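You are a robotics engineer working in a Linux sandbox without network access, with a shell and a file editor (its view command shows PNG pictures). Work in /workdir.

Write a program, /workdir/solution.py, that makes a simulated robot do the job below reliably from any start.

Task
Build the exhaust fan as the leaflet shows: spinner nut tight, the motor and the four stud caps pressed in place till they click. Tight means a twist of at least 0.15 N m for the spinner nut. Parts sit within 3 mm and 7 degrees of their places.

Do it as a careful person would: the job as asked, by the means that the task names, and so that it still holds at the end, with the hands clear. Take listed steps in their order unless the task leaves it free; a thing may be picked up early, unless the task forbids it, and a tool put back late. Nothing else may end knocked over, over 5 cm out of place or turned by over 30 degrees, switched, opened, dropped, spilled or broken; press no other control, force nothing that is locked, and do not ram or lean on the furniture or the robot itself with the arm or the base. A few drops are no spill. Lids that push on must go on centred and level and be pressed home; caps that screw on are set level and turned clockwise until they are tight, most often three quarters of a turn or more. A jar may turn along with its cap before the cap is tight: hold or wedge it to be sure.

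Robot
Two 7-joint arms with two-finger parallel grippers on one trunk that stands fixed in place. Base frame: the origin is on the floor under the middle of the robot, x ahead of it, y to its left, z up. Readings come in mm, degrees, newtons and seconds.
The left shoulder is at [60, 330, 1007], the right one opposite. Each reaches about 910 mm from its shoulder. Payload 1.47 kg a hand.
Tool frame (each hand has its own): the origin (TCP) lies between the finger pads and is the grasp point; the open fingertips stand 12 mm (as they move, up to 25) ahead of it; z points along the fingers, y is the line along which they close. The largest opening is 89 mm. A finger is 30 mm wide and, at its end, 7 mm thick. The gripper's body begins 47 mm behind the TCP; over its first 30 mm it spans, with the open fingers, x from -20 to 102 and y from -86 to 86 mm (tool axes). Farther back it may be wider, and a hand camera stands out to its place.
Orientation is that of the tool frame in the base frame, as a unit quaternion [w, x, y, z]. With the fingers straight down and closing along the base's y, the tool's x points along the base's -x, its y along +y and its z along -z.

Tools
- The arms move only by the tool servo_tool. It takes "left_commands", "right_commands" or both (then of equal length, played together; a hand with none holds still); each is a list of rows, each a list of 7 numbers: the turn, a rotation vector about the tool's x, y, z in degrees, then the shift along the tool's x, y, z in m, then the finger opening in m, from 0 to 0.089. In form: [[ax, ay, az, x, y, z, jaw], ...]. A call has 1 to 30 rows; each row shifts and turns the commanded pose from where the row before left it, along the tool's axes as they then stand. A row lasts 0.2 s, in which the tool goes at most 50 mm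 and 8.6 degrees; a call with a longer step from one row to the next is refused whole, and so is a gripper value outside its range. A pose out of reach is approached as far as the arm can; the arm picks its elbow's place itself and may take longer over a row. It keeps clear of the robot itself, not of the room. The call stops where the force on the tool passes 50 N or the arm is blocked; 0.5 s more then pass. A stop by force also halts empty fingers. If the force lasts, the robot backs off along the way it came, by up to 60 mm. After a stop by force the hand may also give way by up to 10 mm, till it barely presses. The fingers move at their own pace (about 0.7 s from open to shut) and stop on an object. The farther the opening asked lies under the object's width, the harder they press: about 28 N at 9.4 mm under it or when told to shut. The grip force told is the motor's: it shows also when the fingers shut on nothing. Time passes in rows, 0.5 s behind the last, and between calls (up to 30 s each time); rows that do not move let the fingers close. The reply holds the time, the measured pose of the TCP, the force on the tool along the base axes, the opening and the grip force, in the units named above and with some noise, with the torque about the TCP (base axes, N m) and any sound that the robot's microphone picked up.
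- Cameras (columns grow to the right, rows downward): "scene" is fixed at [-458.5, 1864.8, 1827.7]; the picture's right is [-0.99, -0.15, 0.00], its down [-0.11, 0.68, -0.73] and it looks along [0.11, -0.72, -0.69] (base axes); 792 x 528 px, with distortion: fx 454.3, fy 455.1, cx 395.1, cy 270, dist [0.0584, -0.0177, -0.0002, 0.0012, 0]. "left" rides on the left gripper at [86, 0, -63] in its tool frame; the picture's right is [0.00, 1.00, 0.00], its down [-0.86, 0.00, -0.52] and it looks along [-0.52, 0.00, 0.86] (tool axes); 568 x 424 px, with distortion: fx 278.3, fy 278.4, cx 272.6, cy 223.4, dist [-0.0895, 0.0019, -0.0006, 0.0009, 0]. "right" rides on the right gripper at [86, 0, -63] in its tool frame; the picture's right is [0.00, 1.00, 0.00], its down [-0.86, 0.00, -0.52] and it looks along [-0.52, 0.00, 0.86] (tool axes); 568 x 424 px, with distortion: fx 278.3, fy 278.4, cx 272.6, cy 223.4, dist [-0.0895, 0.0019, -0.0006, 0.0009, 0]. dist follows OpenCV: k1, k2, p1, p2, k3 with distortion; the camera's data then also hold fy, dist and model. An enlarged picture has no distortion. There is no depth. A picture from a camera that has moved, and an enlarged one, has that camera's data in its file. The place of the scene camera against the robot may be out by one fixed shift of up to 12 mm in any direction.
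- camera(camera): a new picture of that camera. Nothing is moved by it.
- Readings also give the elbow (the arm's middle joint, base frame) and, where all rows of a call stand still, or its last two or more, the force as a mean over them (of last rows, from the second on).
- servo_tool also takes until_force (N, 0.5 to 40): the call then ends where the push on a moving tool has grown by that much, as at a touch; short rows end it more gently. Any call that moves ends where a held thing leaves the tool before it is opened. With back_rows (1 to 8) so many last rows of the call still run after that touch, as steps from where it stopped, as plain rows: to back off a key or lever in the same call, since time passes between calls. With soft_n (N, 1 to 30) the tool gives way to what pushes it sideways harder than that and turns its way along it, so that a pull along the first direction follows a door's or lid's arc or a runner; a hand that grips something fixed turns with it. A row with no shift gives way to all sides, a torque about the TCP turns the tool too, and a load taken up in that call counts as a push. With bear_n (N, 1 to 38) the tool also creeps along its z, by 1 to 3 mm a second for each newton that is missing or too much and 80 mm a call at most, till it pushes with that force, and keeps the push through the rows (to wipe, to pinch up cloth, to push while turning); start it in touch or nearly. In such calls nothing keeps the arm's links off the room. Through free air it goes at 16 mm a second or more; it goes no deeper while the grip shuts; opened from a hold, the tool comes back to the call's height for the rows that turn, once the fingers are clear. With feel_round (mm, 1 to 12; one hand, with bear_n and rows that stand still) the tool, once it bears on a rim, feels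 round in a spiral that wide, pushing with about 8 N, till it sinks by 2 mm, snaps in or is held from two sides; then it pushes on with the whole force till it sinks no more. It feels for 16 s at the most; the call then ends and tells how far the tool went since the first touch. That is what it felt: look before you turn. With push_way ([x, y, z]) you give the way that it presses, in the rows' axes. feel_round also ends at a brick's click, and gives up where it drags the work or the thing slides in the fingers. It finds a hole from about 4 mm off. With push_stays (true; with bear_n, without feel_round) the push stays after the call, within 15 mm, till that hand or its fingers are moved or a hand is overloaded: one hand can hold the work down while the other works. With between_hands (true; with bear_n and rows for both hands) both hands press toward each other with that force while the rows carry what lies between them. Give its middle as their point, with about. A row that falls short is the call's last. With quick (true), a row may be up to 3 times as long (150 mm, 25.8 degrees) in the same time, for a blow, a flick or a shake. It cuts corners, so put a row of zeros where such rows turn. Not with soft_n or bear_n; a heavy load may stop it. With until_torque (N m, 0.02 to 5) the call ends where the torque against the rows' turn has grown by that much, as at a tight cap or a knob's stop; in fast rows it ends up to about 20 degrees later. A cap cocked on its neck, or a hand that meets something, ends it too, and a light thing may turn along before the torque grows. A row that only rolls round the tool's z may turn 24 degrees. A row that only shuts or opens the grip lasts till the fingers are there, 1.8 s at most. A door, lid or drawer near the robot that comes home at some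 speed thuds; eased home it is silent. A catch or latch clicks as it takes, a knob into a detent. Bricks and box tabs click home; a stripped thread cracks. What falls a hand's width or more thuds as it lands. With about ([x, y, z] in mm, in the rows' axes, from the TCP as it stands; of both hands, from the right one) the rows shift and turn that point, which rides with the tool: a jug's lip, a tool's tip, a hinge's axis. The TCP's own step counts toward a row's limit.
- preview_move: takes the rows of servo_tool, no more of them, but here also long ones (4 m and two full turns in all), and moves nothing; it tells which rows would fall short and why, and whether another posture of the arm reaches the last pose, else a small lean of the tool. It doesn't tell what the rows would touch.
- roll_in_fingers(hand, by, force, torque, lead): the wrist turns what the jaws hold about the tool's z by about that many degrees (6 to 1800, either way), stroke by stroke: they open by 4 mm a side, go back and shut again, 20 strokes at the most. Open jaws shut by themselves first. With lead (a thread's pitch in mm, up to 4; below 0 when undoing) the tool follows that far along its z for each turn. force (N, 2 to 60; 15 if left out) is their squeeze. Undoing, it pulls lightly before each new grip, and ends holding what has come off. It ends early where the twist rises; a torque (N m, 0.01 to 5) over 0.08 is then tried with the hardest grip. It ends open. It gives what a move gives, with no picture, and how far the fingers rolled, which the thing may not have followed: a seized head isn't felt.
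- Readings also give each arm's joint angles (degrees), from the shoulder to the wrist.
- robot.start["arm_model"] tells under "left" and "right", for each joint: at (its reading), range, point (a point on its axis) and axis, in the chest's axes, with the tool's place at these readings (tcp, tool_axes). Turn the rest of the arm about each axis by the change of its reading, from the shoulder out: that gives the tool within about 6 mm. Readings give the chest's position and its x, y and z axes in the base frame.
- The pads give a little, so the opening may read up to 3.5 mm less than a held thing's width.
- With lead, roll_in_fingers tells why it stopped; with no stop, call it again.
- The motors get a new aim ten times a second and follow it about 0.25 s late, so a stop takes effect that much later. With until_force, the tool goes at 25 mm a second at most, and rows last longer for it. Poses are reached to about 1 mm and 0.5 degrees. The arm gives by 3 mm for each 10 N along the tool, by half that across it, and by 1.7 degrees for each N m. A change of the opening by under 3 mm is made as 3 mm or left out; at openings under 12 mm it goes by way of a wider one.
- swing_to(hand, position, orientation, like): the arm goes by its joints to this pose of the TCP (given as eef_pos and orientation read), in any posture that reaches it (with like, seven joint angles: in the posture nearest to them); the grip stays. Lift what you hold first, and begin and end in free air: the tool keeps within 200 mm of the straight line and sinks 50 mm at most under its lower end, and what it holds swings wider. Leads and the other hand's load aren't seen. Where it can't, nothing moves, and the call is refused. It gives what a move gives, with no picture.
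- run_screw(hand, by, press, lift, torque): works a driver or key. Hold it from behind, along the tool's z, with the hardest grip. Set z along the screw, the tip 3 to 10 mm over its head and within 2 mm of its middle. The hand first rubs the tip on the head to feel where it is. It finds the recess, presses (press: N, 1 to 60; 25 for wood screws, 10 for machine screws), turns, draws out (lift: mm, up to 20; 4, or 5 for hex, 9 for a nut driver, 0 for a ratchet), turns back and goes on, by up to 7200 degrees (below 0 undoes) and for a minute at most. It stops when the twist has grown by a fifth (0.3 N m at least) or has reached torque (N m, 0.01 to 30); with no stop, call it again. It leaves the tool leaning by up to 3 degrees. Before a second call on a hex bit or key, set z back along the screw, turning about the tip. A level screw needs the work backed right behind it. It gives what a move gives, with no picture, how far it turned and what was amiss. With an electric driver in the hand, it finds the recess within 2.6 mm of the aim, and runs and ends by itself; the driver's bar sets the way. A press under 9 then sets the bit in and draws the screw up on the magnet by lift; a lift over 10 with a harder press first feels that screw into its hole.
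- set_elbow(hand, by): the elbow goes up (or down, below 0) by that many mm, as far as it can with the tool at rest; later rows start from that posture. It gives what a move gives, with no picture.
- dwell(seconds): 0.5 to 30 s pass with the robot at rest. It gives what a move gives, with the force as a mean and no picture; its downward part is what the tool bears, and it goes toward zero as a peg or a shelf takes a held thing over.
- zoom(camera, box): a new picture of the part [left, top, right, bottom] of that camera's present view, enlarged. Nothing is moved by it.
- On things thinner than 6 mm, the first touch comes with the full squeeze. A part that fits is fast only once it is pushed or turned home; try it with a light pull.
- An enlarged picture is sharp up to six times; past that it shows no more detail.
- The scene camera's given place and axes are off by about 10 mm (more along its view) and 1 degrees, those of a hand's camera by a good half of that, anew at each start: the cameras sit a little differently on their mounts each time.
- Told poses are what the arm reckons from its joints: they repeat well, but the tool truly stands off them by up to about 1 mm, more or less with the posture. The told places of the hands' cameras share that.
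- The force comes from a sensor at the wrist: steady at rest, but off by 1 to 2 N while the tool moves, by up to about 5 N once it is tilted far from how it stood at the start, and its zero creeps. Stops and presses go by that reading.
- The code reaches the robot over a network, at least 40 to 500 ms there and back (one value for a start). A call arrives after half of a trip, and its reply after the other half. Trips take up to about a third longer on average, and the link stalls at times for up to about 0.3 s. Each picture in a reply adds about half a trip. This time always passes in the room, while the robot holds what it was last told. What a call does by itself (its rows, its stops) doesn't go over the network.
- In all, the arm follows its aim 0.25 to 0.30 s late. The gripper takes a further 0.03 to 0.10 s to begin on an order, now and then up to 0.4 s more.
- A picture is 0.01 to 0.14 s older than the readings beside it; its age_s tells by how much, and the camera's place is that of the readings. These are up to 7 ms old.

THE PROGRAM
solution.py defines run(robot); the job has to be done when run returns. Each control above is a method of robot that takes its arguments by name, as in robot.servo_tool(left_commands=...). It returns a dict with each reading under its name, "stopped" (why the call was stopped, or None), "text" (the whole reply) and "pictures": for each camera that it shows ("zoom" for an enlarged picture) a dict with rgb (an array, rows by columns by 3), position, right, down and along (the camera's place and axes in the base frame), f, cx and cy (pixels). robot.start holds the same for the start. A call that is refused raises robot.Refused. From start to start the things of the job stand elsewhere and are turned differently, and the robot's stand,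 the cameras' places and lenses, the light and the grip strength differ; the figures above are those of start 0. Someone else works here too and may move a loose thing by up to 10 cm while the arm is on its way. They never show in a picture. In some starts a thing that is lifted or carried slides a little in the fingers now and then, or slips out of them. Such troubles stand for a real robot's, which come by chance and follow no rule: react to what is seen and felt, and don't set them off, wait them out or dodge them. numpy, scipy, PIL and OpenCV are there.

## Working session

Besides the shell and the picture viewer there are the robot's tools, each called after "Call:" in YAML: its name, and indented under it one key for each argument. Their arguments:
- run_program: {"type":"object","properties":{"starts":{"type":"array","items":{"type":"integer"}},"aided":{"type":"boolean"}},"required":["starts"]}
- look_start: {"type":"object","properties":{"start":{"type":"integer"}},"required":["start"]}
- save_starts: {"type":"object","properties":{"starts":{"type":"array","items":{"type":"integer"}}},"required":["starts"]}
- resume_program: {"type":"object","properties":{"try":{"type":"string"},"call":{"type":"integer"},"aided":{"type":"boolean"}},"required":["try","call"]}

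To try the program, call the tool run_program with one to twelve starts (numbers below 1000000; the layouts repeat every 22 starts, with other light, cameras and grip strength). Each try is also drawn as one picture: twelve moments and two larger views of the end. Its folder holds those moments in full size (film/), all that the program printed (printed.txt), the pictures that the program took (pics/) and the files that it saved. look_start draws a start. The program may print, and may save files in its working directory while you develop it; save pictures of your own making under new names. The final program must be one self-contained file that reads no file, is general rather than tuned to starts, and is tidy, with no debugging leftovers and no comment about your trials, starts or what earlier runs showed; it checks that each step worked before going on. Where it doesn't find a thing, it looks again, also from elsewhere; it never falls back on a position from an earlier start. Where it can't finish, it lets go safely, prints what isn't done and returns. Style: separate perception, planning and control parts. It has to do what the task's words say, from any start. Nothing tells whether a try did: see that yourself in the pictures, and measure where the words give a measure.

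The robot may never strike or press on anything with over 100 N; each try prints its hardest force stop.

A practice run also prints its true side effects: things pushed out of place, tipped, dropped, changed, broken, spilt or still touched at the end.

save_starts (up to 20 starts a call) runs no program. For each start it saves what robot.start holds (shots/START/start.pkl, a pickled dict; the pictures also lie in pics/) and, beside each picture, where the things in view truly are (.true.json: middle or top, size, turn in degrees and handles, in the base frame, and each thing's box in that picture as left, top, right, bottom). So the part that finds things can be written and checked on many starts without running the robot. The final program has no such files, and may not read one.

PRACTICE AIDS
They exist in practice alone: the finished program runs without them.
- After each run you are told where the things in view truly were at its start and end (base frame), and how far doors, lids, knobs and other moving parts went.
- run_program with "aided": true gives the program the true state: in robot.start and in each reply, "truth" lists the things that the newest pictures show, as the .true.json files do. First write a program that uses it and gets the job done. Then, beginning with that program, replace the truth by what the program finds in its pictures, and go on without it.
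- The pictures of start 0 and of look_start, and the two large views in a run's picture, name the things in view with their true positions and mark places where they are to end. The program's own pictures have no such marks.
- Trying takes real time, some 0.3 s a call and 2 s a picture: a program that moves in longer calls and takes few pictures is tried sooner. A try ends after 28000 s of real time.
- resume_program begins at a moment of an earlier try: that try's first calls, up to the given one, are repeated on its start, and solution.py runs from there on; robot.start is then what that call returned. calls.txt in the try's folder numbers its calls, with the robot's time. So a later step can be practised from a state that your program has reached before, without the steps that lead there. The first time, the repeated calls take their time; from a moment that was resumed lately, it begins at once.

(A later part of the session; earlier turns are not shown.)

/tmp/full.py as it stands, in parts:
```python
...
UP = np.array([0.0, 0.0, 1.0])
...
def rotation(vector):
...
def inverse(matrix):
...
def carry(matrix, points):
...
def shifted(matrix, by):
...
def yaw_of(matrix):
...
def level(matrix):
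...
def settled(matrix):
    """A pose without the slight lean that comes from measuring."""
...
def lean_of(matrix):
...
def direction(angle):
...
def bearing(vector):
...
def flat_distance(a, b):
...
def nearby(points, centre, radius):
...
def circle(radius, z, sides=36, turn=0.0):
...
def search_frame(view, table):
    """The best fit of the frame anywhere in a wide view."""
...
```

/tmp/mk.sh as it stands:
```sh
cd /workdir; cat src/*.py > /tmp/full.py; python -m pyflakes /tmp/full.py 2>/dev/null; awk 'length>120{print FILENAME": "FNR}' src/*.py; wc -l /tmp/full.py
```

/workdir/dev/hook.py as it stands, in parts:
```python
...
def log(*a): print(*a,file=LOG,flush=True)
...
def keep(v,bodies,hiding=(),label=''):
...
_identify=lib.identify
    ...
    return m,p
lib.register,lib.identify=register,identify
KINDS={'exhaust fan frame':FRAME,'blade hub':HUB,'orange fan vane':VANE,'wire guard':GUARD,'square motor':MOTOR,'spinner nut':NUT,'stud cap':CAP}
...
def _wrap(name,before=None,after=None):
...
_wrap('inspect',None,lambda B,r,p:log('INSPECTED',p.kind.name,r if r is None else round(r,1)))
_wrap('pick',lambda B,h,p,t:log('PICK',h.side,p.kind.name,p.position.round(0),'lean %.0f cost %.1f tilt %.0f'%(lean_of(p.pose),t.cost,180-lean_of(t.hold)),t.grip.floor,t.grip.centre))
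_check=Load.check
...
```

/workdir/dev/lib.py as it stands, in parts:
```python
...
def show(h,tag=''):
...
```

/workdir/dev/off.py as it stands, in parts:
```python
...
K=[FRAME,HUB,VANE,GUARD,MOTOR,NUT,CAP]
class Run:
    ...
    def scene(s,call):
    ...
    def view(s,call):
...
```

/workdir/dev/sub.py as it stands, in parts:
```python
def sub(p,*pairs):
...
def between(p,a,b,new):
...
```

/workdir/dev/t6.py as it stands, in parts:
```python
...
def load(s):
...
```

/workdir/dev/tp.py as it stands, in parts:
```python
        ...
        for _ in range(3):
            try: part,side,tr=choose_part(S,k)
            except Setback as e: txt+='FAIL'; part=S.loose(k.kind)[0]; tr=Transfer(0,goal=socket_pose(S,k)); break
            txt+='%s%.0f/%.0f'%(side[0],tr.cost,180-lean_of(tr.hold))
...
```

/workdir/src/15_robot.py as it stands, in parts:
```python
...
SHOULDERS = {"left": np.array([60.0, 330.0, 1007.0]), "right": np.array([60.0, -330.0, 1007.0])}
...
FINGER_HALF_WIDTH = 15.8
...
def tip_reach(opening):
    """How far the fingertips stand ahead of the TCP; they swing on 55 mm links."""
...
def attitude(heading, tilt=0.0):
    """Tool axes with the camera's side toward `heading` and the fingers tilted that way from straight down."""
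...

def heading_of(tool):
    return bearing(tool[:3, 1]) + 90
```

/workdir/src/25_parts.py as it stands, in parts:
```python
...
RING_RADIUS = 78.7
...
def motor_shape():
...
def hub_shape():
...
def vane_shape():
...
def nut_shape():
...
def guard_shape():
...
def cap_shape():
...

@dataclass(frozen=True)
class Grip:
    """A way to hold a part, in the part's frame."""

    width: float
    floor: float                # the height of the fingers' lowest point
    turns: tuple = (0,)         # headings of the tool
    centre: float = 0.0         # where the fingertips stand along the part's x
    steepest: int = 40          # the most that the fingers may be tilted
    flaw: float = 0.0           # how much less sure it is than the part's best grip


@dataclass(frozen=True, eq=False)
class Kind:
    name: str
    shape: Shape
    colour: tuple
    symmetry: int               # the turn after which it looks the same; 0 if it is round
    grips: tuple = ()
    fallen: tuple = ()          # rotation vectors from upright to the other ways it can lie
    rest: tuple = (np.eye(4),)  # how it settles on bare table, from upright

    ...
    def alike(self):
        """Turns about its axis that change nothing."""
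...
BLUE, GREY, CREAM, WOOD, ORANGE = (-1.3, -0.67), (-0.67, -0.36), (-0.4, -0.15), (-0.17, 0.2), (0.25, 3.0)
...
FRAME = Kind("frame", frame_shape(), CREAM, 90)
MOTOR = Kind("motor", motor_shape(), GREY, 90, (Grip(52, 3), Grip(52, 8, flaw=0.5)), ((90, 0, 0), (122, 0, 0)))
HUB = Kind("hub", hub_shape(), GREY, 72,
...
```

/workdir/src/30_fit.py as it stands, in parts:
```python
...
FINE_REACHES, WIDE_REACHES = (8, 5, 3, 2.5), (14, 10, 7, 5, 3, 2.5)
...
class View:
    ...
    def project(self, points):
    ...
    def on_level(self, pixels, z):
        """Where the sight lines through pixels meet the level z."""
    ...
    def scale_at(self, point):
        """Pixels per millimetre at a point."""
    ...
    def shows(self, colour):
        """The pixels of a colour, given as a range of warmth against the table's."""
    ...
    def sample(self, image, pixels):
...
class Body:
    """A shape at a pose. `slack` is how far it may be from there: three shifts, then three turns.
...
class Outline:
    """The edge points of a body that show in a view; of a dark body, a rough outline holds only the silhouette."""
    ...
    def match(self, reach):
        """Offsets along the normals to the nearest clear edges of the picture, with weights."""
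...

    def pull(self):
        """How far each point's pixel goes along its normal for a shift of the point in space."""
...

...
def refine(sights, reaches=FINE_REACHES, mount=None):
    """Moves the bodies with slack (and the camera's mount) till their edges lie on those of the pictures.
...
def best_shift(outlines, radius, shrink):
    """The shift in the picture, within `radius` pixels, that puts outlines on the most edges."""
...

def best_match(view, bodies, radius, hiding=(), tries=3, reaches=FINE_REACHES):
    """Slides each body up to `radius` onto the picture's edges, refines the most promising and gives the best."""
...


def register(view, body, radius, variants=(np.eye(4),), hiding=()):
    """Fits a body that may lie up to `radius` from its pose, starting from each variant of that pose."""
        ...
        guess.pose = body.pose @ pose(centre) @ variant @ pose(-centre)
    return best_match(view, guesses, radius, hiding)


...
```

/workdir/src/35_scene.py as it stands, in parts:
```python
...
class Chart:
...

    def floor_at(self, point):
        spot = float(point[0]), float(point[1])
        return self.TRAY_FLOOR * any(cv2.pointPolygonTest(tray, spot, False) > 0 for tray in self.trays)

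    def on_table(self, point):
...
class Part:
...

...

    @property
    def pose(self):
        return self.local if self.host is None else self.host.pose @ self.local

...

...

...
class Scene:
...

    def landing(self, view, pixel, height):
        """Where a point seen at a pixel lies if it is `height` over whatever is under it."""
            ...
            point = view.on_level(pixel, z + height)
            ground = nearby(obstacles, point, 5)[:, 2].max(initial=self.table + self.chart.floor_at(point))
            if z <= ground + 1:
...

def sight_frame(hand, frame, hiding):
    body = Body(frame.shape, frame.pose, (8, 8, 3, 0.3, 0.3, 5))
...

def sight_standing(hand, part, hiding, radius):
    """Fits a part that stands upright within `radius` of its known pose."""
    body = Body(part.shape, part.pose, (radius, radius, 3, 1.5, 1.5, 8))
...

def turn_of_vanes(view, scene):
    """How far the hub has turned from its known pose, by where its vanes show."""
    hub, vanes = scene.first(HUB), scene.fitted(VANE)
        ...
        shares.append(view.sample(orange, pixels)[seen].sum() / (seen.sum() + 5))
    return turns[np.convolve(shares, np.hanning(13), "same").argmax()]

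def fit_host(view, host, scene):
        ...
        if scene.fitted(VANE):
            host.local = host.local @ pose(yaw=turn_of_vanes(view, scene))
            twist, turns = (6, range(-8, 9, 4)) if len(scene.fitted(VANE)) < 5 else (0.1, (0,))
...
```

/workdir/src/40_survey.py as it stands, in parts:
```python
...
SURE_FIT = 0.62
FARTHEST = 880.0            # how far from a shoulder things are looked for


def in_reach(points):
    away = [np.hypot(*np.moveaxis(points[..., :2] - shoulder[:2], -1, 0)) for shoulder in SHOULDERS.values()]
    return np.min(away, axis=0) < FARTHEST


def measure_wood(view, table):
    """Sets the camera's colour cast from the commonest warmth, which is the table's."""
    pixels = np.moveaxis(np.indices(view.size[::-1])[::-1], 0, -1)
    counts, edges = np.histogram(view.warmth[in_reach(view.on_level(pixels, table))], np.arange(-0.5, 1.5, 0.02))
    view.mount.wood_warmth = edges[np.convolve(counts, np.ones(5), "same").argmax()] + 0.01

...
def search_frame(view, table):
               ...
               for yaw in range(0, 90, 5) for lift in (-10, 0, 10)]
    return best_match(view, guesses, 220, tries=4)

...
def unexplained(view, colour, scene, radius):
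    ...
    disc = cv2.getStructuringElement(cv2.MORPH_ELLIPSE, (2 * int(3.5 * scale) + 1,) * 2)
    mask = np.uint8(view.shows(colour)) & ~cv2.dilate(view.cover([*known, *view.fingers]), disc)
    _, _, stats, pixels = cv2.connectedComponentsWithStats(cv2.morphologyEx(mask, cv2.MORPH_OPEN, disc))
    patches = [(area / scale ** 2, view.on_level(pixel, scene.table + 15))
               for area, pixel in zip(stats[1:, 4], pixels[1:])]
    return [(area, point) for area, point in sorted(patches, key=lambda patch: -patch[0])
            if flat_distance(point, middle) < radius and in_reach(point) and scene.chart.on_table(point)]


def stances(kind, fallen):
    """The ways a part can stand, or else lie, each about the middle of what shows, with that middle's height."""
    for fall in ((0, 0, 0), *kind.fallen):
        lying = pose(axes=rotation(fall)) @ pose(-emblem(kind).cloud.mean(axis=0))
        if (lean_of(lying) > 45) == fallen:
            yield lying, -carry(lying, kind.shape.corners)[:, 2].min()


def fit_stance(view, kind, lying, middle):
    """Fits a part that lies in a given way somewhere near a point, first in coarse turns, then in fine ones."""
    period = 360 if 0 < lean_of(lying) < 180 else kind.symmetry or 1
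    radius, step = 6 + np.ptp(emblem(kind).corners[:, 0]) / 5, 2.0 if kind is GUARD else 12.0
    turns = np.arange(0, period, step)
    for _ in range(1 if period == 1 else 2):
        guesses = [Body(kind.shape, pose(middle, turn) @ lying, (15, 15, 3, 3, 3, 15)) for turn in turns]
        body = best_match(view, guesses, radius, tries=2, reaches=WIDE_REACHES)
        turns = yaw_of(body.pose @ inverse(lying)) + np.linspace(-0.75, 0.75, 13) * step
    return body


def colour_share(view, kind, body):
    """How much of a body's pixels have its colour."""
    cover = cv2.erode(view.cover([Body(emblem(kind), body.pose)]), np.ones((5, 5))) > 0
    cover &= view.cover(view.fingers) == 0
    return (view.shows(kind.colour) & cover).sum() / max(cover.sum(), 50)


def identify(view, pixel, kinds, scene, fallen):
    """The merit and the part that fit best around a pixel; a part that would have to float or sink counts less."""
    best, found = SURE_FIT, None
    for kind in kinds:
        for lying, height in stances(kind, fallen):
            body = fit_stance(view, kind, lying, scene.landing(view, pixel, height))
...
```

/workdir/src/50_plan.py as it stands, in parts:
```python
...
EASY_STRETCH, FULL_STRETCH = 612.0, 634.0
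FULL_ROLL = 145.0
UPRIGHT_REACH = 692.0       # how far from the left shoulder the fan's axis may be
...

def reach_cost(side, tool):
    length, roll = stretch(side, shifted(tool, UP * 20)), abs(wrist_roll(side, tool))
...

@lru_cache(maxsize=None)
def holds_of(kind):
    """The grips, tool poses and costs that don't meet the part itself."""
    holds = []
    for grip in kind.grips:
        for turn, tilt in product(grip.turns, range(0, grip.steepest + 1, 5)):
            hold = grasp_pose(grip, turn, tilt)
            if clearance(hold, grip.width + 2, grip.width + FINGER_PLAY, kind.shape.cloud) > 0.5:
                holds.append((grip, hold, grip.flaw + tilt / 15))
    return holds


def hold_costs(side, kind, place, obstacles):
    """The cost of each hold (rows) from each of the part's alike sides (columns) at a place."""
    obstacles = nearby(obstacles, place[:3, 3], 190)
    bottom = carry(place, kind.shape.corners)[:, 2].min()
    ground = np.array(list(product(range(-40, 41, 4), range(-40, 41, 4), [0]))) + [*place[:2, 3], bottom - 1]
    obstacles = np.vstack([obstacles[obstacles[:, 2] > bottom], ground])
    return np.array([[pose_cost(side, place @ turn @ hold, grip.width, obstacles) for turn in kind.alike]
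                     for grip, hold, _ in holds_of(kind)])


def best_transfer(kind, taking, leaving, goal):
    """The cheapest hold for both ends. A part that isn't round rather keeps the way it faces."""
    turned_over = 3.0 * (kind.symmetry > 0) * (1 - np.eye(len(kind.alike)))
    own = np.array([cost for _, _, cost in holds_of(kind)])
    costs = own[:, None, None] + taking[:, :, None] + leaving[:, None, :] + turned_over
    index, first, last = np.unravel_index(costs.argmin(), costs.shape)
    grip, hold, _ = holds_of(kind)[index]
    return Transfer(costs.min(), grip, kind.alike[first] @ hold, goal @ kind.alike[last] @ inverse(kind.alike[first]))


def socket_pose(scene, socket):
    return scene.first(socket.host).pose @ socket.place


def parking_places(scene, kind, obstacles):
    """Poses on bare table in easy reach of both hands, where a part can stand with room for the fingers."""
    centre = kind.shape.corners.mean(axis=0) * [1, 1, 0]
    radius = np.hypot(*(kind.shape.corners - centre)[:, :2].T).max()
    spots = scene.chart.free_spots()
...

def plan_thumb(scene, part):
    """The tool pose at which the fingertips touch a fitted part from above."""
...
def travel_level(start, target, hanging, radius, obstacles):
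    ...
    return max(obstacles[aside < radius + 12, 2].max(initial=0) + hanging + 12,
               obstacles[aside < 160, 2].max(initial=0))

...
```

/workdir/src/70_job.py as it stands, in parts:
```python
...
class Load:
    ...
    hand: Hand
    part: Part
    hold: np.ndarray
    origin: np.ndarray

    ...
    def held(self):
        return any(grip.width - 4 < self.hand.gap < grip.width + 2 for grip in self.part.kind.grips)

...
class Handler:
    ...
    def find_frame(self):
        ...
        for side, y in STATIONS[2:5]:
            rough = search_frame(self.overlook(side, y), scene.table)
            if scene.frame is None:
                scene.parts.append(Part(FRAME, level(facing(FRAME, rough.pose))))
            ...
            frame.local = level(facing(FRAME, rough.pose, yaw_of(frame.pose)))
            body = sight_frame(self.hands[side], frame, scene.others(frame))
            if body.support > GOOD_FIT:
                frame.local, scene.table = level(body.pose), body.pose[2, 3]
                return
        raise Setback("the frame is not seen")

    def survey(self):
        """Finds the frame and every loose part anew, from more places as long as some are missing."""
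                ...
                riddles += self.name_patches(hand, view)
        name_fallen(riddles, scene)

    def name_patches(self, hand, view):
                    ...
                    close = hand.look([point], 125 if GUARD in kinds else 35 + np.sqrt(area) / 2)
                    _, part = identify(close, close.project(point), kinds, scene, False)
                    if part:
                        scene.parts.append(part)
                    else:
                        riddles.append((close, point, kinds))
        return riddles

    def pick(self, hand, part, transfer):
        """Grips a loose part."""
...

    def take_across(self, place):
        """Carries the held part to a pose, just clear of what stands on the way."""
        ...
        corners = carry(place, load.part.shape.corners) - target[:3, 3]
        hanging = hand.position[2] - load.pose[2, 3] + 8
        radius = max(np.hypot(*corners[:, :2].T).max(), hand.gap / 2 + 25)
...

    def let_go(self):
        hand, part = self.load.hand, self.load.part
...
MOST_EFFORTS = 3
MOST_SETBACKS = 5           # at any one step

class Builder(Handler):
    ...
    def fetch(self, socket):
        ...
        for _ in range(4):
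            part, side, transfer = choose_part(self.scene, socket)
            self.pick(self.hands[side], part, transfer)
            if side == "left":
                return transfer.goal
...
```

```bash
cd /workdir; cp -r src dev/src_v1; cd dev; (python tp.py 0 1 2 3 4 5 6 7 8 9 10 > /tmp/tp_a0.txt & python tp.py 11 12 13 14 15 16 17 18 19 20 21 > /tmp/tp_b0.txt; wait); cat /tmp/tp_a0.txt /tmp/tp_b0.txt | cut -c1-200 | head -8; cat mkid.py; head -c 600 ex.py
```

```text
0 drag 0 r2/20l2/0 r1/10l0/0 l4/0 r1/0l4/0 r1/0l4/0 r1/0l3/0 r2/15l3/0 r0/0l0/0 l0/0 l3/25 l2/15 l1/0 l1/0 5s
1 drag 0 r2/25l2/0 r2/15l0/5 l5/0 r1/0l5/0 r1/0l5/0 r3/15l4/0 r1/0l3/0 r0/0l1/0 l0/5 l3/25 l3/20 l1/0 l1/0 4s
2 drag 41 r2/15l2/0 r1/10l0/0 l5/0 r1/0l5/0 r1/0l5/0 r1/0l4/0 r1/0l3/0 r0/0l0/0 l0/5 l4/30 l3/15 l1/0 l1/0 6s
3 drag 0 r2/20l2/0 r1/10l0/5 l6/0 r1/0l5/0 r1/0l5/0 r2/15l3/0 r1/0l3/0 r0/0l1/0 l0/5 l4/30 l3/15 l1/0 l1/0 6s
4 drag 0 r2/25l2/0 r2/15l0/0 l4/0 l4/0 l6/0 r4/15l4/0 r1/0l3/0 r0/0l0/0 l0/5 l3/25 l3/15 l1/0 l1/0 3s
5 drag 28 r2/20l2/0 r1/10l0/0 l6/0 r1/0l4/0 r1/0l4/0 r3/10l3/0 r2/0l3/0 r0/0l0/0 l0/0 l3/25 l3/15 l1/0 l1/0 7s
6 drag 23 r3/30l2/0 r2/15l0/0 l4/0 l5/0 l6/0 r1/0l3/0 r4/30l4/0 r0/0l0/0 l0/0 l3/20 l3/20 l1/0 l1/0 4s
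7 drag 34 r2/25l2/0 r2/15l0/0 r1/0l4/0 r1/0l4/0 r1/0l4/0 r3/15l3/0 r1/0l4/0 r0/0l0/0 l0/0 l3/25 l2/15 l1/0 l1/0 7s
"""dev: replays runs offline and stores the arguments of every identify call"""
import os,sys; os.chdir('/tmp/rp'); sys.path.insert(0,'/workdir/dev')
import hook,lib
from lib import *
hook.keep=lambda *a,**k:None
K=[FRAME,HUB,VANE,GUARD,MOTOR,NUT,CAP]
class Done(Exception): pass
class Replay:
    class Refused(Exception): pass
    def __init__(s,L): s.L=L; s.i=0; s.start=L[0][2]
    def __getattr__(s,name):
        def call(**kw):
            s.i+=1
            if s.i>=len(s.L) or s.L[s.i][0]!=name: raise Done
            return s.L[s.i][2]
        return call
out=[]
for d in sorted(sum([glob.glob(f'/workdir/runs/{a}*') for a in sys.argv[2:]],[])):
    R=Replay(pickle.load(open(d+'/rec.pkl','rb'))); real=hook._identify
    def ident(view,pixel,kinds,scene):
        out.append(dict(run=d.split('/')[-1],call=R.i,pixel=pixel,kinds=[K.index(k) for k in kinds],table=scene.table,trays=list(scene.chart.trays),parts=[(K.index(p.kind),p.pose) for p in scene.parts]))
        return real(view,pixel,kinds,scene)
    lib.identify=ident
    B=Builder(R)
    try:
        for h in B.hands.values(): B.prepare(h)
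        B.survey()
    except Done: print('diverged')
    print(d,R.i,len(out),flush=True)
pickle.dump(out,open(sys.argv[1],'wb'))
from lib import *
np.set_printoptions(suppress=True,linewidth=200)
IMS=[]
def keep(v,bodies,hiding=(),label=''):
    Image.fromarray(overlay(v,bodies,hiding,k=1,label=label)).save(f'o{len(IMS):02d}_{label}.png'); IMS.append(1)
def home(h): return pose([480,330*(1 if h.side=='left' else -1),980],axes=attitude(0,10))
def setup(robot):
    H=[Hand(robot,s) for s in ('left','right')]
    for h in H:
        p=home(h)[:3,3].copy(); p[2]=max(p[2],h.position[2])
        h.move(pose(p,axes=h.pose[:3,:3]),keep_roll=True); h.move(pose(p+[100,0,0],axes=attitude(0,20)))
        V=[]
        for g in (30,8
```

```bash
cd /workdir/dev; python - <<'E'
from sub import *
# --- parts
between('25_parts.py','@dataclass(frozen=True, eq=False)\nclass Kind:','    @property\n    def height','''@dataclass(frozen=True)
class Pinch:
    """Two opposite faces by which a part can be taken from any side, in the part's frame."""

    width: float
    middle: tuple
    turn: tuple = (0, 0, 0)     # the rotation vector that takes y to the line between the faces


@dataclass(frozen=True, eq=False)
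class Kind:
    name: str
    shape: Shape
    colour: tuple
    symmetry: int               # the turn after which it looks the same; 0 if it is round
    grips: tuple = ()
    pinches: tuple = ()
    leans: tuple = tuple(range(0, 181, 15))     # how it may come to lie after a fall
    rest: tuple = (np.eye(4),)  # how it settles on bare table, from upright

''')
between('25_parts.py','MOTOR = Kind(','\n\n@dataclass(frozen=True, eq=False)\nclass Socket','''MOTOR = Kind("motor", motor_shape(), GREY, 90, (Grip(52, 3), Grip(52, 8, flaw=0.5)), (Pinch(52, (0, 0, 10)),))
HUB = Kind("hub", hub_shape(), GREY, 72,
           (Grip(44.4, 5.5, (90, 270), 1.8, 10), Grip(46.7, 5.5, (0, 180), 5.8, flaw=0.7)),
           tuple(Pinch(56, (0, 0, 2.3), (0, 0, turn)) for turn in (0, 12, 24)))
VANE = Kind("vane", vane_shape(), ORANGE, 360,
            tuple(Grip(10.6, floor, (0, 180), centre, flaw=floor / 8 - (centre + 9.5) / 3)
                  for floor in (3, 11) for centre in (-9.5, -13, -16.5)),
            (Pinch(10.6, (0, 0, 9)), Pinch(18, (0, 0, 9), (90, 0, 0)), Pinch(61.5, (23.3, 0, 9), (0, 0, 90))),
            tuple(range(0, 91, 15)),
            (pose([7.5, 5.3, 0], axes=rotation([-17.7, 11.5, 0])) @ pose([-7.5, -5.3, 0]),))
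NUT = Kind("spinner nut", nut_shape(), GREY, 0, (Grip(27, 5),),
           (Pinch(27, (0, 0, 11)), Pinch(48, (0, 0, 1.8)), Pinch(18, (0, 0, 9), (90, 0, 0))))
GUARD = Kind("guard", guard_shape(), ORANGE, 90, (Grip(28, 50.5, (-30, -15, 0, 15, 30), steepest=30),),
             tuple(Pinch(28, (0, 0, 57), (0, 0, turn)) for turn in (0, 30, 60)), (0, 8, 16, 24, 32))
CAP = Kind("stud cap", cap_shape(), GREY, 0,
           tuple(Grip(16, 2.5, centre=centre, flaw=centre / 20) for centre in (0, 5, 9)),
           (Pinch(16, (0, 0, 7)), Pinch(15, (0, 0, 7.5), (90, 0, 0))), (0, 90))
''')
# --- fit
sub('30_fit.py','''    def pull(self):''','''    def support(self):
        """The share of the points that lie on clear edges."""
        if not len(self.index):
            return 0.0
        offsets, clear = self.match(FINE_REACHES[-1])
        return (clear * (np.abs(offsets) < 1.5)).sum() / max(len(clear), 20)

    def pull(self):''')
between('30_fit.py','def best_match(','def register(','''def best_matches(view, bodies, radius, hiding=(), tries=3, reaches=FINE_REACHES, grain=0.5):
    """Slides each body up to `radius` onto the picture's edges, in steps of `grain`, and refines the most promising.

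    Gives those, the best first.
    """
    for body in bodies:
        centre = body.corners.mean(axis=0)
        scale = view.scale_at(centre)
        outline = Outline(view, body, hiding, rough=True)
        if len(outline.index) > 15:
            shrink = int(np.clip(round(scale * grain), 1, 8 * grain))
            body.support, shift = best_shift([outline], radius * scale, shrink)
            body.pose = slid(view, body.pose, centre, shift)
    promising = sorted(bodies, key=lambda body: -body.support)[:tries]
    for body in promising:
        refine([(view, [body], hiding)], reaches)
    return sorted(promising, key=lambda body: -body.support)


''')
sub('30_fit.py','return best_match(view, guesses, radius, hiding)','return best_matches(view, guesses, radius, hiding)[0]')
sub('35_scene.py','''    def landing(self, view, pixel, height):''','''    def floor_at(self, point):
        return self.table + self.chart.floor_at(point)

    def landing(self, view, pixel, height):''','initial=self.table + self.chart.floor_at(point)','initial=self.floor_at(point)')
sub('40_survey.py','return best_match(view, guesses, 220, tries=4)','return best_matches(view, guesses, 220, tries=4)[0]')
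between('40_survey.py','    mask = np.uint8(view.shows(colour))',None,'''    mask = np.uint8(view.shows(colour)) & ~cv2.dilate(view.cover([*known, *view.fingers]), disc)
    brightness, patches = view.image.mean(axis=2), []
    for layer in (mask, mask & (brightness < 0.8 * np.median(brightness)))[:1 + (colour is GREY)]:
        _, _, stats, pixels = cv2.connectedComponentsWithStats(cv2.morphologyEx(layer, cv2.MORPH_OPEN, disc))
        for area, point in zip(stats[1:, 4] / scale ** 2, view.on_level(pixels[1:], scene.table + 15)):
            if not any(flat_distance(point, other) < 4 and size < 2 * area for size, other in patches):
                patches.append((area, point))
    return [(area, point) for area, point in sorted(patches, key=lambda patch: -patch[0])
            if flat_distance(point, middle) < radius and in_reach(point) and scene.chart.on_table(point)]


def fit_turn(view, kind, place):
    """Fits a part near a pose, at any turn about its axis: first in coarse turns, then in fine ones."""
    middle = pose(emblem(kind).cloud.mean(axis=0))
    radius, step = 6 + np.ptp(emblem(kind).corners[:, 0]) / 5, 2.0 if kind is GUARD else 12.0
    turns = np.arange(0, kind.symmetry or 1, step)
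    for _ in range(2 if kind.symmetry else 1):
        guesses = [Body(kind.shape, place @ middle @ pose(yaw=turn) @ inverse(middle), (15, 15, 3, 3, 3, 15))
                   for turn in turns]
        body = best_matches(view, guesses, radius, tries=2, reaches=WIDE_REACHES)[0]
        turns = yaw_of(inverse(place) @ body.pose) + np.linspace(-0.75, 0.75, 13) * step
    return body


def fit_upright(view, kind, pixel, scene):
    middle = emblem(kind).cloud.mean(axis=0)
    return [fit_turn(view, kind, pose(scene.landing(view, pixel, middle[2]) - middle))]


def fit_tumbled(view, kind, pixel, scene):
    """The best fits of a part around a pixel, out of all the ways it may lie."""
    ground, guesses = scene.landing(view, pixel, 8)[2] - 8, []
    for lean in kind.leans:
        headings = np.linspace(0, 360, max(1, round(24 * np.sin(np.radians(lean)))), endpoint=False)
        for heading, turn in product(headings, range(0, kind.symmetry or 1, 15)):
            lying = pose(axes=rotation(direction(heading) * lean)) @ pose(yaw=turn)
            lying = lying @ pose(-emblem(kind).cloud.mean(axis=0))
            middle = view.on_level(pixel, ground - carry(lying, kind.shape.corners)[:, 2].min())
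            guesses.append(Body(emblem(kind), shifted(lying, middle), (15, 15, 8, 15, 15, 15)))
    size = np.ptp(emblem(kind).corners[:, 0])
    bodies = best_matches(view, guesses, 6 + size / 3, (), 20, (20, *WIDE_REACHES), max(0.5, size / 60))
    return [fit_turn(view, kind, body.pose) for body in bodies[:3]] if kind is GUARD else bodies


def colour_share(view, kind, body):
    """How much of a body's pixels have its colour, leaving out glare."""
    cover = cv2.erode(view.cover([Body(emblem(kind), body.pose)]), np.ones((5, 5))) > 0
    cover &= (view.cover(view.fingers) == 0) & (view.image.max(axis=2) < 240)
    return (view.shows(kind.colour) & cover).sum() / max(cover.sum(), 50)


def shows_bore(view, place):
    """Whether the end of a cap that is taken for its top has a hole."""
    hole, ring = (view.sample(view.image, view.project(carry(place, circle(radius, CAP.height)))).mean()
                  for radius in (1.2, 4.8))
    return hole < 0.6 * ring


def identify(view, pixel, kinds, scene, fit):
    """The merit and the part that fit best around a pixel; a part that would have to float or sink counts less."""
    supports, answers = cKDTree(scene.obstacles()), []
    for kind in kinds:
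        for body in fit(view, kind, pixel, scene):
            points = carry(body.pose, kind.shape.cloud)
            over_floor = points[:, 2].min() - scene.floor_at(points.mean(axis=0))
            gap = min(over_floor, supports.query(points)[0].min())
            colour = min(1.0, colour_share(view, kind, body) / (0.7 if kind is CAP else 0.85))
            edges = (body.support + Outline(view, body, rough=True).support()) / 2
            sight = view.sight(pixel)
            place = shifted(body.pose, sight / sight[2] * max(0.0, -over_floor))
            answers.append((edges * colour ** 2 / (1 + (gap / 10) ** 2), kind, place))
    merit, kind, place = max(answers, key=lambda answer: answer[0])
    if kind is CAP and not 45 < lean_of(place) < 135:
        other_end = place @ pose(UP * CAP.height, axes=rotation([180, 0, 0]))
        upright, inverted = sorted((place, other_end), key=lean_of)
        place = inverted if shows_bore(view, upright) else upright
    return merit, Part(kind, facing(kind, place))


def name_tumbled(riddles, scene):
    """Takes the missing parts to be those that, fallen anyhow, best explain the looks at no standing part."""
    for kind in scene.missing():
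        answers = []
        looks = sorted((riddle for riddle in riddles if kind in riddle.kinds), key=lambda riddle: -riddle.merit)
        for riddle in [riddle for riddle in looks if not scene.knows(riddle.point, [kind])][:MOST_RIDDLES]:
            answers.append(identify(riddle.view, riddle.view.project(riddle.point), [kind], scene, fit_tumbled))
        for merit, part in sorted(answers, key=lambda answer: -answer[0]):
            if merit > SURE_FIT and kind in scene.missing() and not scene.knows(part.corners.mean(axis=0), [kind]):
                scene.parts.append(part)
''')
sub('40_survey.py','''FARTHEST = 880.0            # how far from a shoulder things are looked for
''','''FARTHEST = 880.0            # how far from a shoulder things are looked for
MOST_RIDDLES = 16           # for each missing kind


@dataclass
class Riddle:
    """A close look at a patch that may be a part of some kinds, and how well a standing one fits there."""

    view: View
    point: np.ndarray
    kinds: list
    merit: float
''')
sub('70_job.py','name_fallen','name_tumbled','''                    _, part = identify(close, close.project(point), kinds, scene, False)
                    if part:
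                        scene.parts.append(part)
                    else:
                        riddles.append((close, point, kinds))''','''                    merit, part = identify(close, close.project(point), kinds, scene, fit_upright)
                    if merit > SURE_FIT:
                        scene.parts.append(part)
                    else:
                        riddles.append(Riddle(close, point, kinds, merit))''')
E
cat > evid.py <<'E'
"""dev: identify on stored calls, against the truth"""
from off import *
D=pickle.load(open(sys.argv[1]+'.ev','rb')); R=None; from collections import defaultdict; G=defaultdict(list)
for d,truth,t,rows in D:
    if R is None or not R.dir.endswith(d['run']): R=Run(d['run'])
    v=R.view(d['call']); S=Scene(); S.table=d['table']; S.chart.trays=d['trays']; S.parts=[Part(K[k],p) for k,p in d['parts'] if K[k] is FRAME]
    m,p=identify(v,d['pixel'],[K[k] for k in d['kinds']],S,fit_upright)
    G[(truth,p.kind.name)].append((round(m,2),d['run'][9:],d['call'],round(lean_of(p.pose))))
    if not truth and len(sys.argv)>2:
        for k in d['kinds']:
            m,p=identify(v,d['pixel'],[K[k]],S,fit_tumbled); G[('junk tumbled',p.kind.name)].append((round(m,2),d['run'][9:],d['call'],round(lean_of(p.pose))))
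for k,v in G.items(): print(k,len(v),[(float(a),b,c,e) for a,b,c,e in sorted(v,reverse=k[0]!=k[1])[:4]],'max lean',max(e[3] or 0 for e in v))
E
(time python evid.py /tmp/id_a.pkl t > /tmp/o1 & python evid.py /tmp/id_b.pkl t > /tmp/o2; wait) 2>&1 | grep -v "^$\|user\|sys"; cat /tmp/o1 /tmp/o2
```

```text
Still running in the background as job /tmp/bash_jobs.1000/fabfcff5128e (pid 6950).
```

```bash
cd /workdir/dev; python - <<'E'
from sub import *
sub('25_parts.py','''             tuple(Pinch(28, (0, 0, 57), (0, 0, turn)) for turn in (0, 30, 60)), (0, 8, 16, 24, 32))''','''             leans=(0, 8, 16, 24, 32))''')
between('50_plan.py','def reach_cost(','@lru_cache','''def lowest_point(tool, width):
    """The height of the gripper's lowest point while its fingers work on something of a width."""
    outer = (width + FINGER_PLAY) / 2 + 7
    hull = [*product((-FINGER_HALF_WIDTH, FINGER_HALF_WIDTH), (-outer, outer), [tip_reach(width)]),
            *product((-20, 110), (-86, 86), [-47]), *product([-55], (-86, 86), [-77])]
    return carry(tool, hull)[:, 2].min()


def reach_cost(side, tool):
    length, roll = stretch(side, shifted(tool, UP * 20)), abs(wrist_roll(side, tool))
    if length > FULL_STRETCH or roll > FULL_ROLL:
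        return np.inf
    return max(0.0, length - EASY_STRETCH) / 12 + (roll / 110) ** 2


def pose_cost(side, tool, width, obstacles, floor):
    """How awkward it is to work the fingers at a tool pose; infinite where it can't be done."""
    room = lowest_point(tool, width) - floor + 1
    if room < 0.2 or tilt_of(tool) > FULL_TILT or not np.isfinite(reach_cost(side, tool)):
        return np.inf
    room = min(room, clearance(tool, width, width + FINGER_PLAY, obstacles))
    return reach_cost(side, tool) + max(0.0, 4 - room) / 2 if room > 0.2 else np.inf


@dataclass(frozen=True)
class Transfer:
    """How one hand takes a part to a goal; `hold` is the tool's pose in the part's frame."""

    cost: float
    side: str
    width: float
    hold: np.ndarray
    goal: np.ndarray
    righting: bool = False      # the part is let go leaning, to fall upright


''')
between('50_plan.py','def hold_costs(','def plan_thumb(','''@lru_cache(maxsize=None)
def pinches_of(kind):
    """The widths, tool poses and costs of the pinches, from all sides, that don't meet the part itself."""
    holds = []
    for pinch, swing, turn, aside, depth in product(kind.pinches, range(0, 360, 15), (0, 180), (0, -8, 8), (3, 6, 10)):
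        hold = pose(pinch.middle, axes=rotation(pinch.turn) @ rotation([0, swing, 0]))
        hold = hold @ pose([aside, 0, depth - tip_reach(pinch.width)], turn)
        if clearance(hold, pinch.width + 2, pinch.width + FINGER_PLAY, kind.shape.cloud) > 0.5:
            holds += [(pinch.width, alike @ hold, abs(aside) / 10 + 6 / depth) for alike in kind.alike]
    return holds


def surroundings(kind, place, obstacles):
    """The obstacles near a part at a place, and the height of its lowest point."""
    floor = carry(place, kind.shape.corners)[:, 2].min()
    return nearby(obstacles[obstacles[:, 2] > floor], place[:3, 3], 190), floor


def hold_costs(side, kind, place, obstacles):
    """The cost of each hold (rows) from each of the part's alike sides (columns) at a place."""
    around = surroundings(kind, place, obstacles)
    return np.array([[pose_cost(side, place @ turn @ hold, grip.width, *around) for turn in kind.alike]
                     for grip, hold, _ in holds_of(kind)])


def best_transfer(side, kind, taking, leaving, goal):
    """The cheapest hold for both ends. A part that isn't round rather keeps the way it faces."""
    turned_over = 3.0 * (kind.symmetry > 0) * (1 - np.eye(len(kind.alike)))
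    own = np.array([cost for _, _, cost in holds_of(kind)])
    costs = own[:, None, None] + taking[:, :, None] + leaving[:, None, :] + turned_over
    index, first, last = np.unravel_index(costs.argmin(), costs.shape)
    grip, hold, _ = holds_of(kind)[index]
    return Transfer(costs.min(), side, grip.width, kind.alike[first] @ hold,
                    goal @ kind.alike[last] @ inverse(kind.alike[first]))


def socket_pose(scene, socket):
    return scene.first(socket.host).pose @ socket.place


def parking_places(scene, kind, obstacles, spare):
    """Poses on bare table in easy reach of both hands, if possible with `spare` mm of it around the part."""
    centre = kind.shape.corners.mean(axis=0) * [1, 1, 0]
    radius = np.hypot(*(kind.shape.corners - centre)[:, :2].T).max()
    spots = scene.chart.free_spots()
    spots = spots[spots[:, 2] > 0.75 * radius]
    if not len(spots):
        return []
    away = np.max([np.hypot(*(spots[:, :2] - shoulder[:2]).T) for shoulder in SHOULDERS.values()], axis=0)
    merit = np.minimum(spots[:, 2], radius + spare) - np.maximum(away - 650, 0) / 2 - away / 50
    for spot in spots[np.argsort(-merit)]:
        if not len(nearby(obstacles, spot, radius + 8)):
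            return [pose([*spot[:2], scene.table], yaw) @ pose(-centre)
                    for yaw in (range(-180, 180, 30) if kind.symmetry else (0,))]
    return []


def plan_route(scene, part, socket):
    """The part's next move: by the left hand to its socket, or by the right to a parking place."""
    kind, obstacles, start = part.kind, scene.obstacles(part), settled(part.pose)
    goal = socket_pose(scene, socket)
    leaving = hold_costs("left", kind, shifted(goal, UP * socket.release), obstacles)
    leaving[[tilt_of(hold) > socket.steepest + 1 for _, hold, _ in holds_of(kind)]] = np.inf
    direct = best_transfer("left", kind, hold_costs("left", kind, start, obstacles), leaving, goal)
    options = [(direct.cost, direct)]
    if direct.cost > 5:
        taking = hold_costs("right", kind, start, obstacles)
        for place in parking_places(scene, kind, obstacles, 15):
            fetch = best_transfer("right", kind, taking, hold_costs("right", kind, place, obstacles), place)
            if np.isfinite(fetch.cost):
                parked = hold_costs("left", kind, fetch.goal @ kind.rest[0], obstacles)
                options.append((fetch.cost + best_transfer("left", kind, parked, leaving, goal).cost + 2, fetch))
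    cost, transfer = min(options, key=lambda option: option[0])
    return transfer if np.isfinite(cost) else None


def plan_righting(scene, part, _socket):
    """The move that brings a fallen or wedged part onto bare table, as nearly upright as a hand can turn it."""
    kind, obstacles = part.kind, scene.obstacles(part)
    places = parking_places(scene, kind, obstacles, 40)
    if not places:
        return None
    spot = carry(places[0], kind.shape.corners).mean(axis=0)
    around, picks = surroundings(kind, part.pose, obstacles), []
    for side, (width, hold, flaw) in product(SHOULDERS, pinches_of(kind)):
        tool = part.pose @ hold
        cost = flaw + tilt_of(tool) / 15 + pose_cost(side, tool, width, *around)
        for tilt in range(-25, 56, 5) if np.isfinite(cost) else ():
            lean = lean_of(attitude(0, tilt) @ hold[:3, :3].T)
            picks.append((cost + abs(tilt) / 15 + (lean / 20) ** 2, side, width, hold, tilt))
    around, options = (nearby(obstacles, spot, 190), scene.table), []
    for cost, side, width, hold, tilt in sorted(picks, key=lambda pick: pick[0])[:300]:
        for roll in range(-90, 91, 45):
            tool = pose(axes=attitude(bearing(spot - SHOULDERS[side]) + roll, tilt))
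            corners = carry(tool @ inverse(hold), kind.shape.corners)
            fall = max(0.0, corners[:, 2].min() - lowest_point(tool, width) + 2)
            tool = shifted(tool, [*(spot - corners.mean(axis=0))[:2], scene.table + fall - corners[:, 2].min()])
            total = cost + fall / 3 + pose_cost(side, tool, width, *around)
            options.append(Transfer(total, side, width, hold, tool @ inverse(hold), True))
    return min((option for option in options if np.isfinite(option.cost)), key=lambda o: o.cost, default=None)


def choose_part(scene, socket):
    """The loose part to bring to a socket and its next move: first one that lies in the fan, else the nearest."""
    parts = sorted(scene.loose(socket.kind), key=lambda part: flat_distance(part.position, SHOULDERS["left"]))
    astray = [part for part in parts if flat_distance(part.position, scene.frame.position) < RING_RADIUS + 15]
    for group, plan in product((astray, parts), (plan_route, plan_righting)):
        for part in group:
            transfer = plan(scene, part, socket)
            if transfer:
                return part, transfer
    raise Setback(f"no way to take the {socket.kind.name}" if parts else f"no loose {socket.kind.name} is seen")


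def hovering(part, transfer, height):
    """The tool pose on the way to a grasp from which the fingers are `height` over the part."""
    tool = settled(part.pose) @ transfer.hold
    way = UP - tool[2, 1] * tool[:3, 1]
    return shifted(tool, way / way[2] * (part.corners[:, 2].max() + height - lowest_point(tool, transfer.width)))


''')
sub('50_plan.py','FULL_ROLL = 145.0','FULL_ROLL, FULL_TILT = 145.0, 56.0','''               obstacles[aside < 160, 2].max(initial=0))''','''               obstacles[aside < 160, 2].max(initial=0) + 20)''')
sub('15_robot.py','''def heading_of(tool):
    return bearing(tool[:3, 1]) + 90
''','''def heading_of(tool):
    return bearing(tool[:3, 1]) + 90


def tilt_of(tool):
    return 180 - lean_of(tool)

''')
sub('70_job.py','''    part: Part
    hold: np.ndarray''','''    part: Part
    width: float
    hold: np.ndarray''','return any(grip.width - 4 < self.hand.gap < grip.width + 2 for grip in self.part.kind.grips)','return self.width - 4 < self.hand.gap < self.width + 3')
between('70_job.py','    def pick(self','    def take_across','''    def pick(self, part, transfer):
        """Grips a loose part."""
        hand, others, obstacles = self.hands[transfer.side], self.scene.others(part), self.scene.obstacles(part)
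        opening = max(70, transfer.width + FINGER_PLAY)
        outlooks = [hovering(part, transfer, height) for height in range(50, 131, 20)]
        self.travel(hand, next((tool for tool in outlooks if clearance(tool, 0, opening, obstacles) > 4), outlooks[-1]),
                    opening)
        self.scene.note(part, sight_loose(hand, part, others, 12))
        hand.go(hovering(part, transfer, 6), 20, transfer.width + FINGER_PLAY)
        self.scene.note(part, sight_closely(hand, part, others))
        grasp = settled(part.pose) @ transfer.hold
        if not hand.move(grasp, step=5, guard=8) and np.linalg.norm(hand.position - grasp[:3, 3]) > 2.5:
            raise Setback(f"the fingers don't get down beside the {part.kind.name}")
        hand.grip(0)
        self.load = Load(hand, part, transfer.width, inverse(part.pose) @ hand.pose, part.pose)
        self.load.check()

''')
sub('70_job.py','hanging = hand.position[2] - load.pose[2, 3] + 8','hanging = hand.position[2] - carry(load.pose, load.part.shape.corners)[:, 2].min() + 8',
'''    def let_go(self):''','''    def set_upright(self, place):
        """Lets the held part go just over the table, in a pose from which it falls upright."""
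        load = self.load
        self.take_across(shifted(place, UP * 100))
        load.hand.go(shifted(place @ load.hold, UP * 15), step=15)
        load.hand.move(place @ load.hold, step=4, guard=6)
        load.part.local = load.pose
        self.let_go()

    def let_go(self):''','''            part, side, transfer = choose_part(self.scene, socket)
            self.pick(self.hands[side], part, transfer)
            if side == "left":''','''            part, transfer = choose_part(self.scene, socket)
            self.pick(part, transfer)
            if transfer.righting:
                self.set_upright(transfer.goal)
                raise Setback(f"the {part.kind.name} lay awkwardly and was set down anew")
            if transfer.side == "left":''','MOST_SETBACKS = 5 ','MOST_SETBACKS = 7 ',
'''                frame.local, scene.table = level(body.pose), body.pose[2, 3]
                return
''','''                frame.local, scene.table = level(body.pose), body.pose[2, 3]
                if scene.fitted(VANE):
                    follow_vanes(hand.look(carry(frame.pose, circle(RING_RADIUS, 40))), scene)
                return
''','''            rough = search_frame(self.overlook(side, y), scene.table)
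''','''            hand, rough = self.hands[side], search_frame(self.overlook(side, y), scene.table)
''','sight_frame(self.hands[side], frame,','sight_frame(hand, frame,')
sub('35_scene.py','''def sight_standing(hand, part, hiding, radius):
    """Fits a part that stands upright within `radius` of its known pose."""''','''def sight_loose(hand, part, hiding, radius):
    """Fits a part that lies within `radius` of its known pose."""''',
'''def turn_of_vanes(view, scene):
    """How far the hub has turned from its known pose, by where its vanes show."""''','''def follow_vanes(view, scene):
    """Turns the hub's known pose to where its vanes show."""''',
'''    return turns[np.convolve(shares, np.hanning(13), "same").argmax()]''','''    hub.local = hub.local @ pose(yaw=turns[np.convolve(shares, np.hanning(13), "same").argmax()])''',
'''            host.local = host.local @ pose(yaw=turn_of_vanes(view, scene))''','''            follow_vanes(view, scene)''')
sub('/workdir/dev/tp.py','''try: part,side,tr=choose_part(S,k)
''','''try: part,tr=choose_part(S,k); side=tr.side.upper() if tr.righting else tr.side
''','Transfer(0,goal=socket_pose(S,k))','Transfer(0,0,0,0,socket_pose(S,k))')
sub('/workdir/dev/hook.py','''_wrap('pick',lambda B,h,p,t:log('PICK',h.side,p.kind.name,p.position.round(0),'lean %.0f cost %.1f tilt %.0f'%(lean_of(p.pose),t.cost,180-lean_of(t.hold)),t.grip.floor,t.grip.centre))''',
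'''_wrap('pick',lambda B,p,t:log('PICK',t.side,p.kind.name,p.position.round(0),'lean %.0f cost %.1f tilt %.0f width %.0f'%(lean_of(p.pose),t.cost,tilt_of(p.pose@t.hold),t.width),'RIGHTING to lean %.0f tilt %.0f'%(lean_of(t.goal),tilt_of(t.goal@t.hold)) if t.righting else ''))''')
between('/workdir/dev/hook.py','def identify(','lib.register,lib.identify','''def identify(view,pixel,kinds,scene,fit):
    t=time.time(); m,p=_identify(view,pixel,kinds,scene,fit)
    log('       MERIT %.2f'%m,fit.__name__[4:],p.kind.name,p.position.round(0),'lean %.0f'%lean_of(p.pose),'%.0fs'%(time.time()-t))
    if m>.45: b=Body(p.shape,p.pose); b.support=m; keep(view,[b],label=fit.__name__[4:]+'_'+p.kind.name.split()[-1])
    return m,p
''')
E
bash /tmp/mk.sh; cat /tmp/o1 /tmp/o2
```

```text
1986 /tmp/full.py
```

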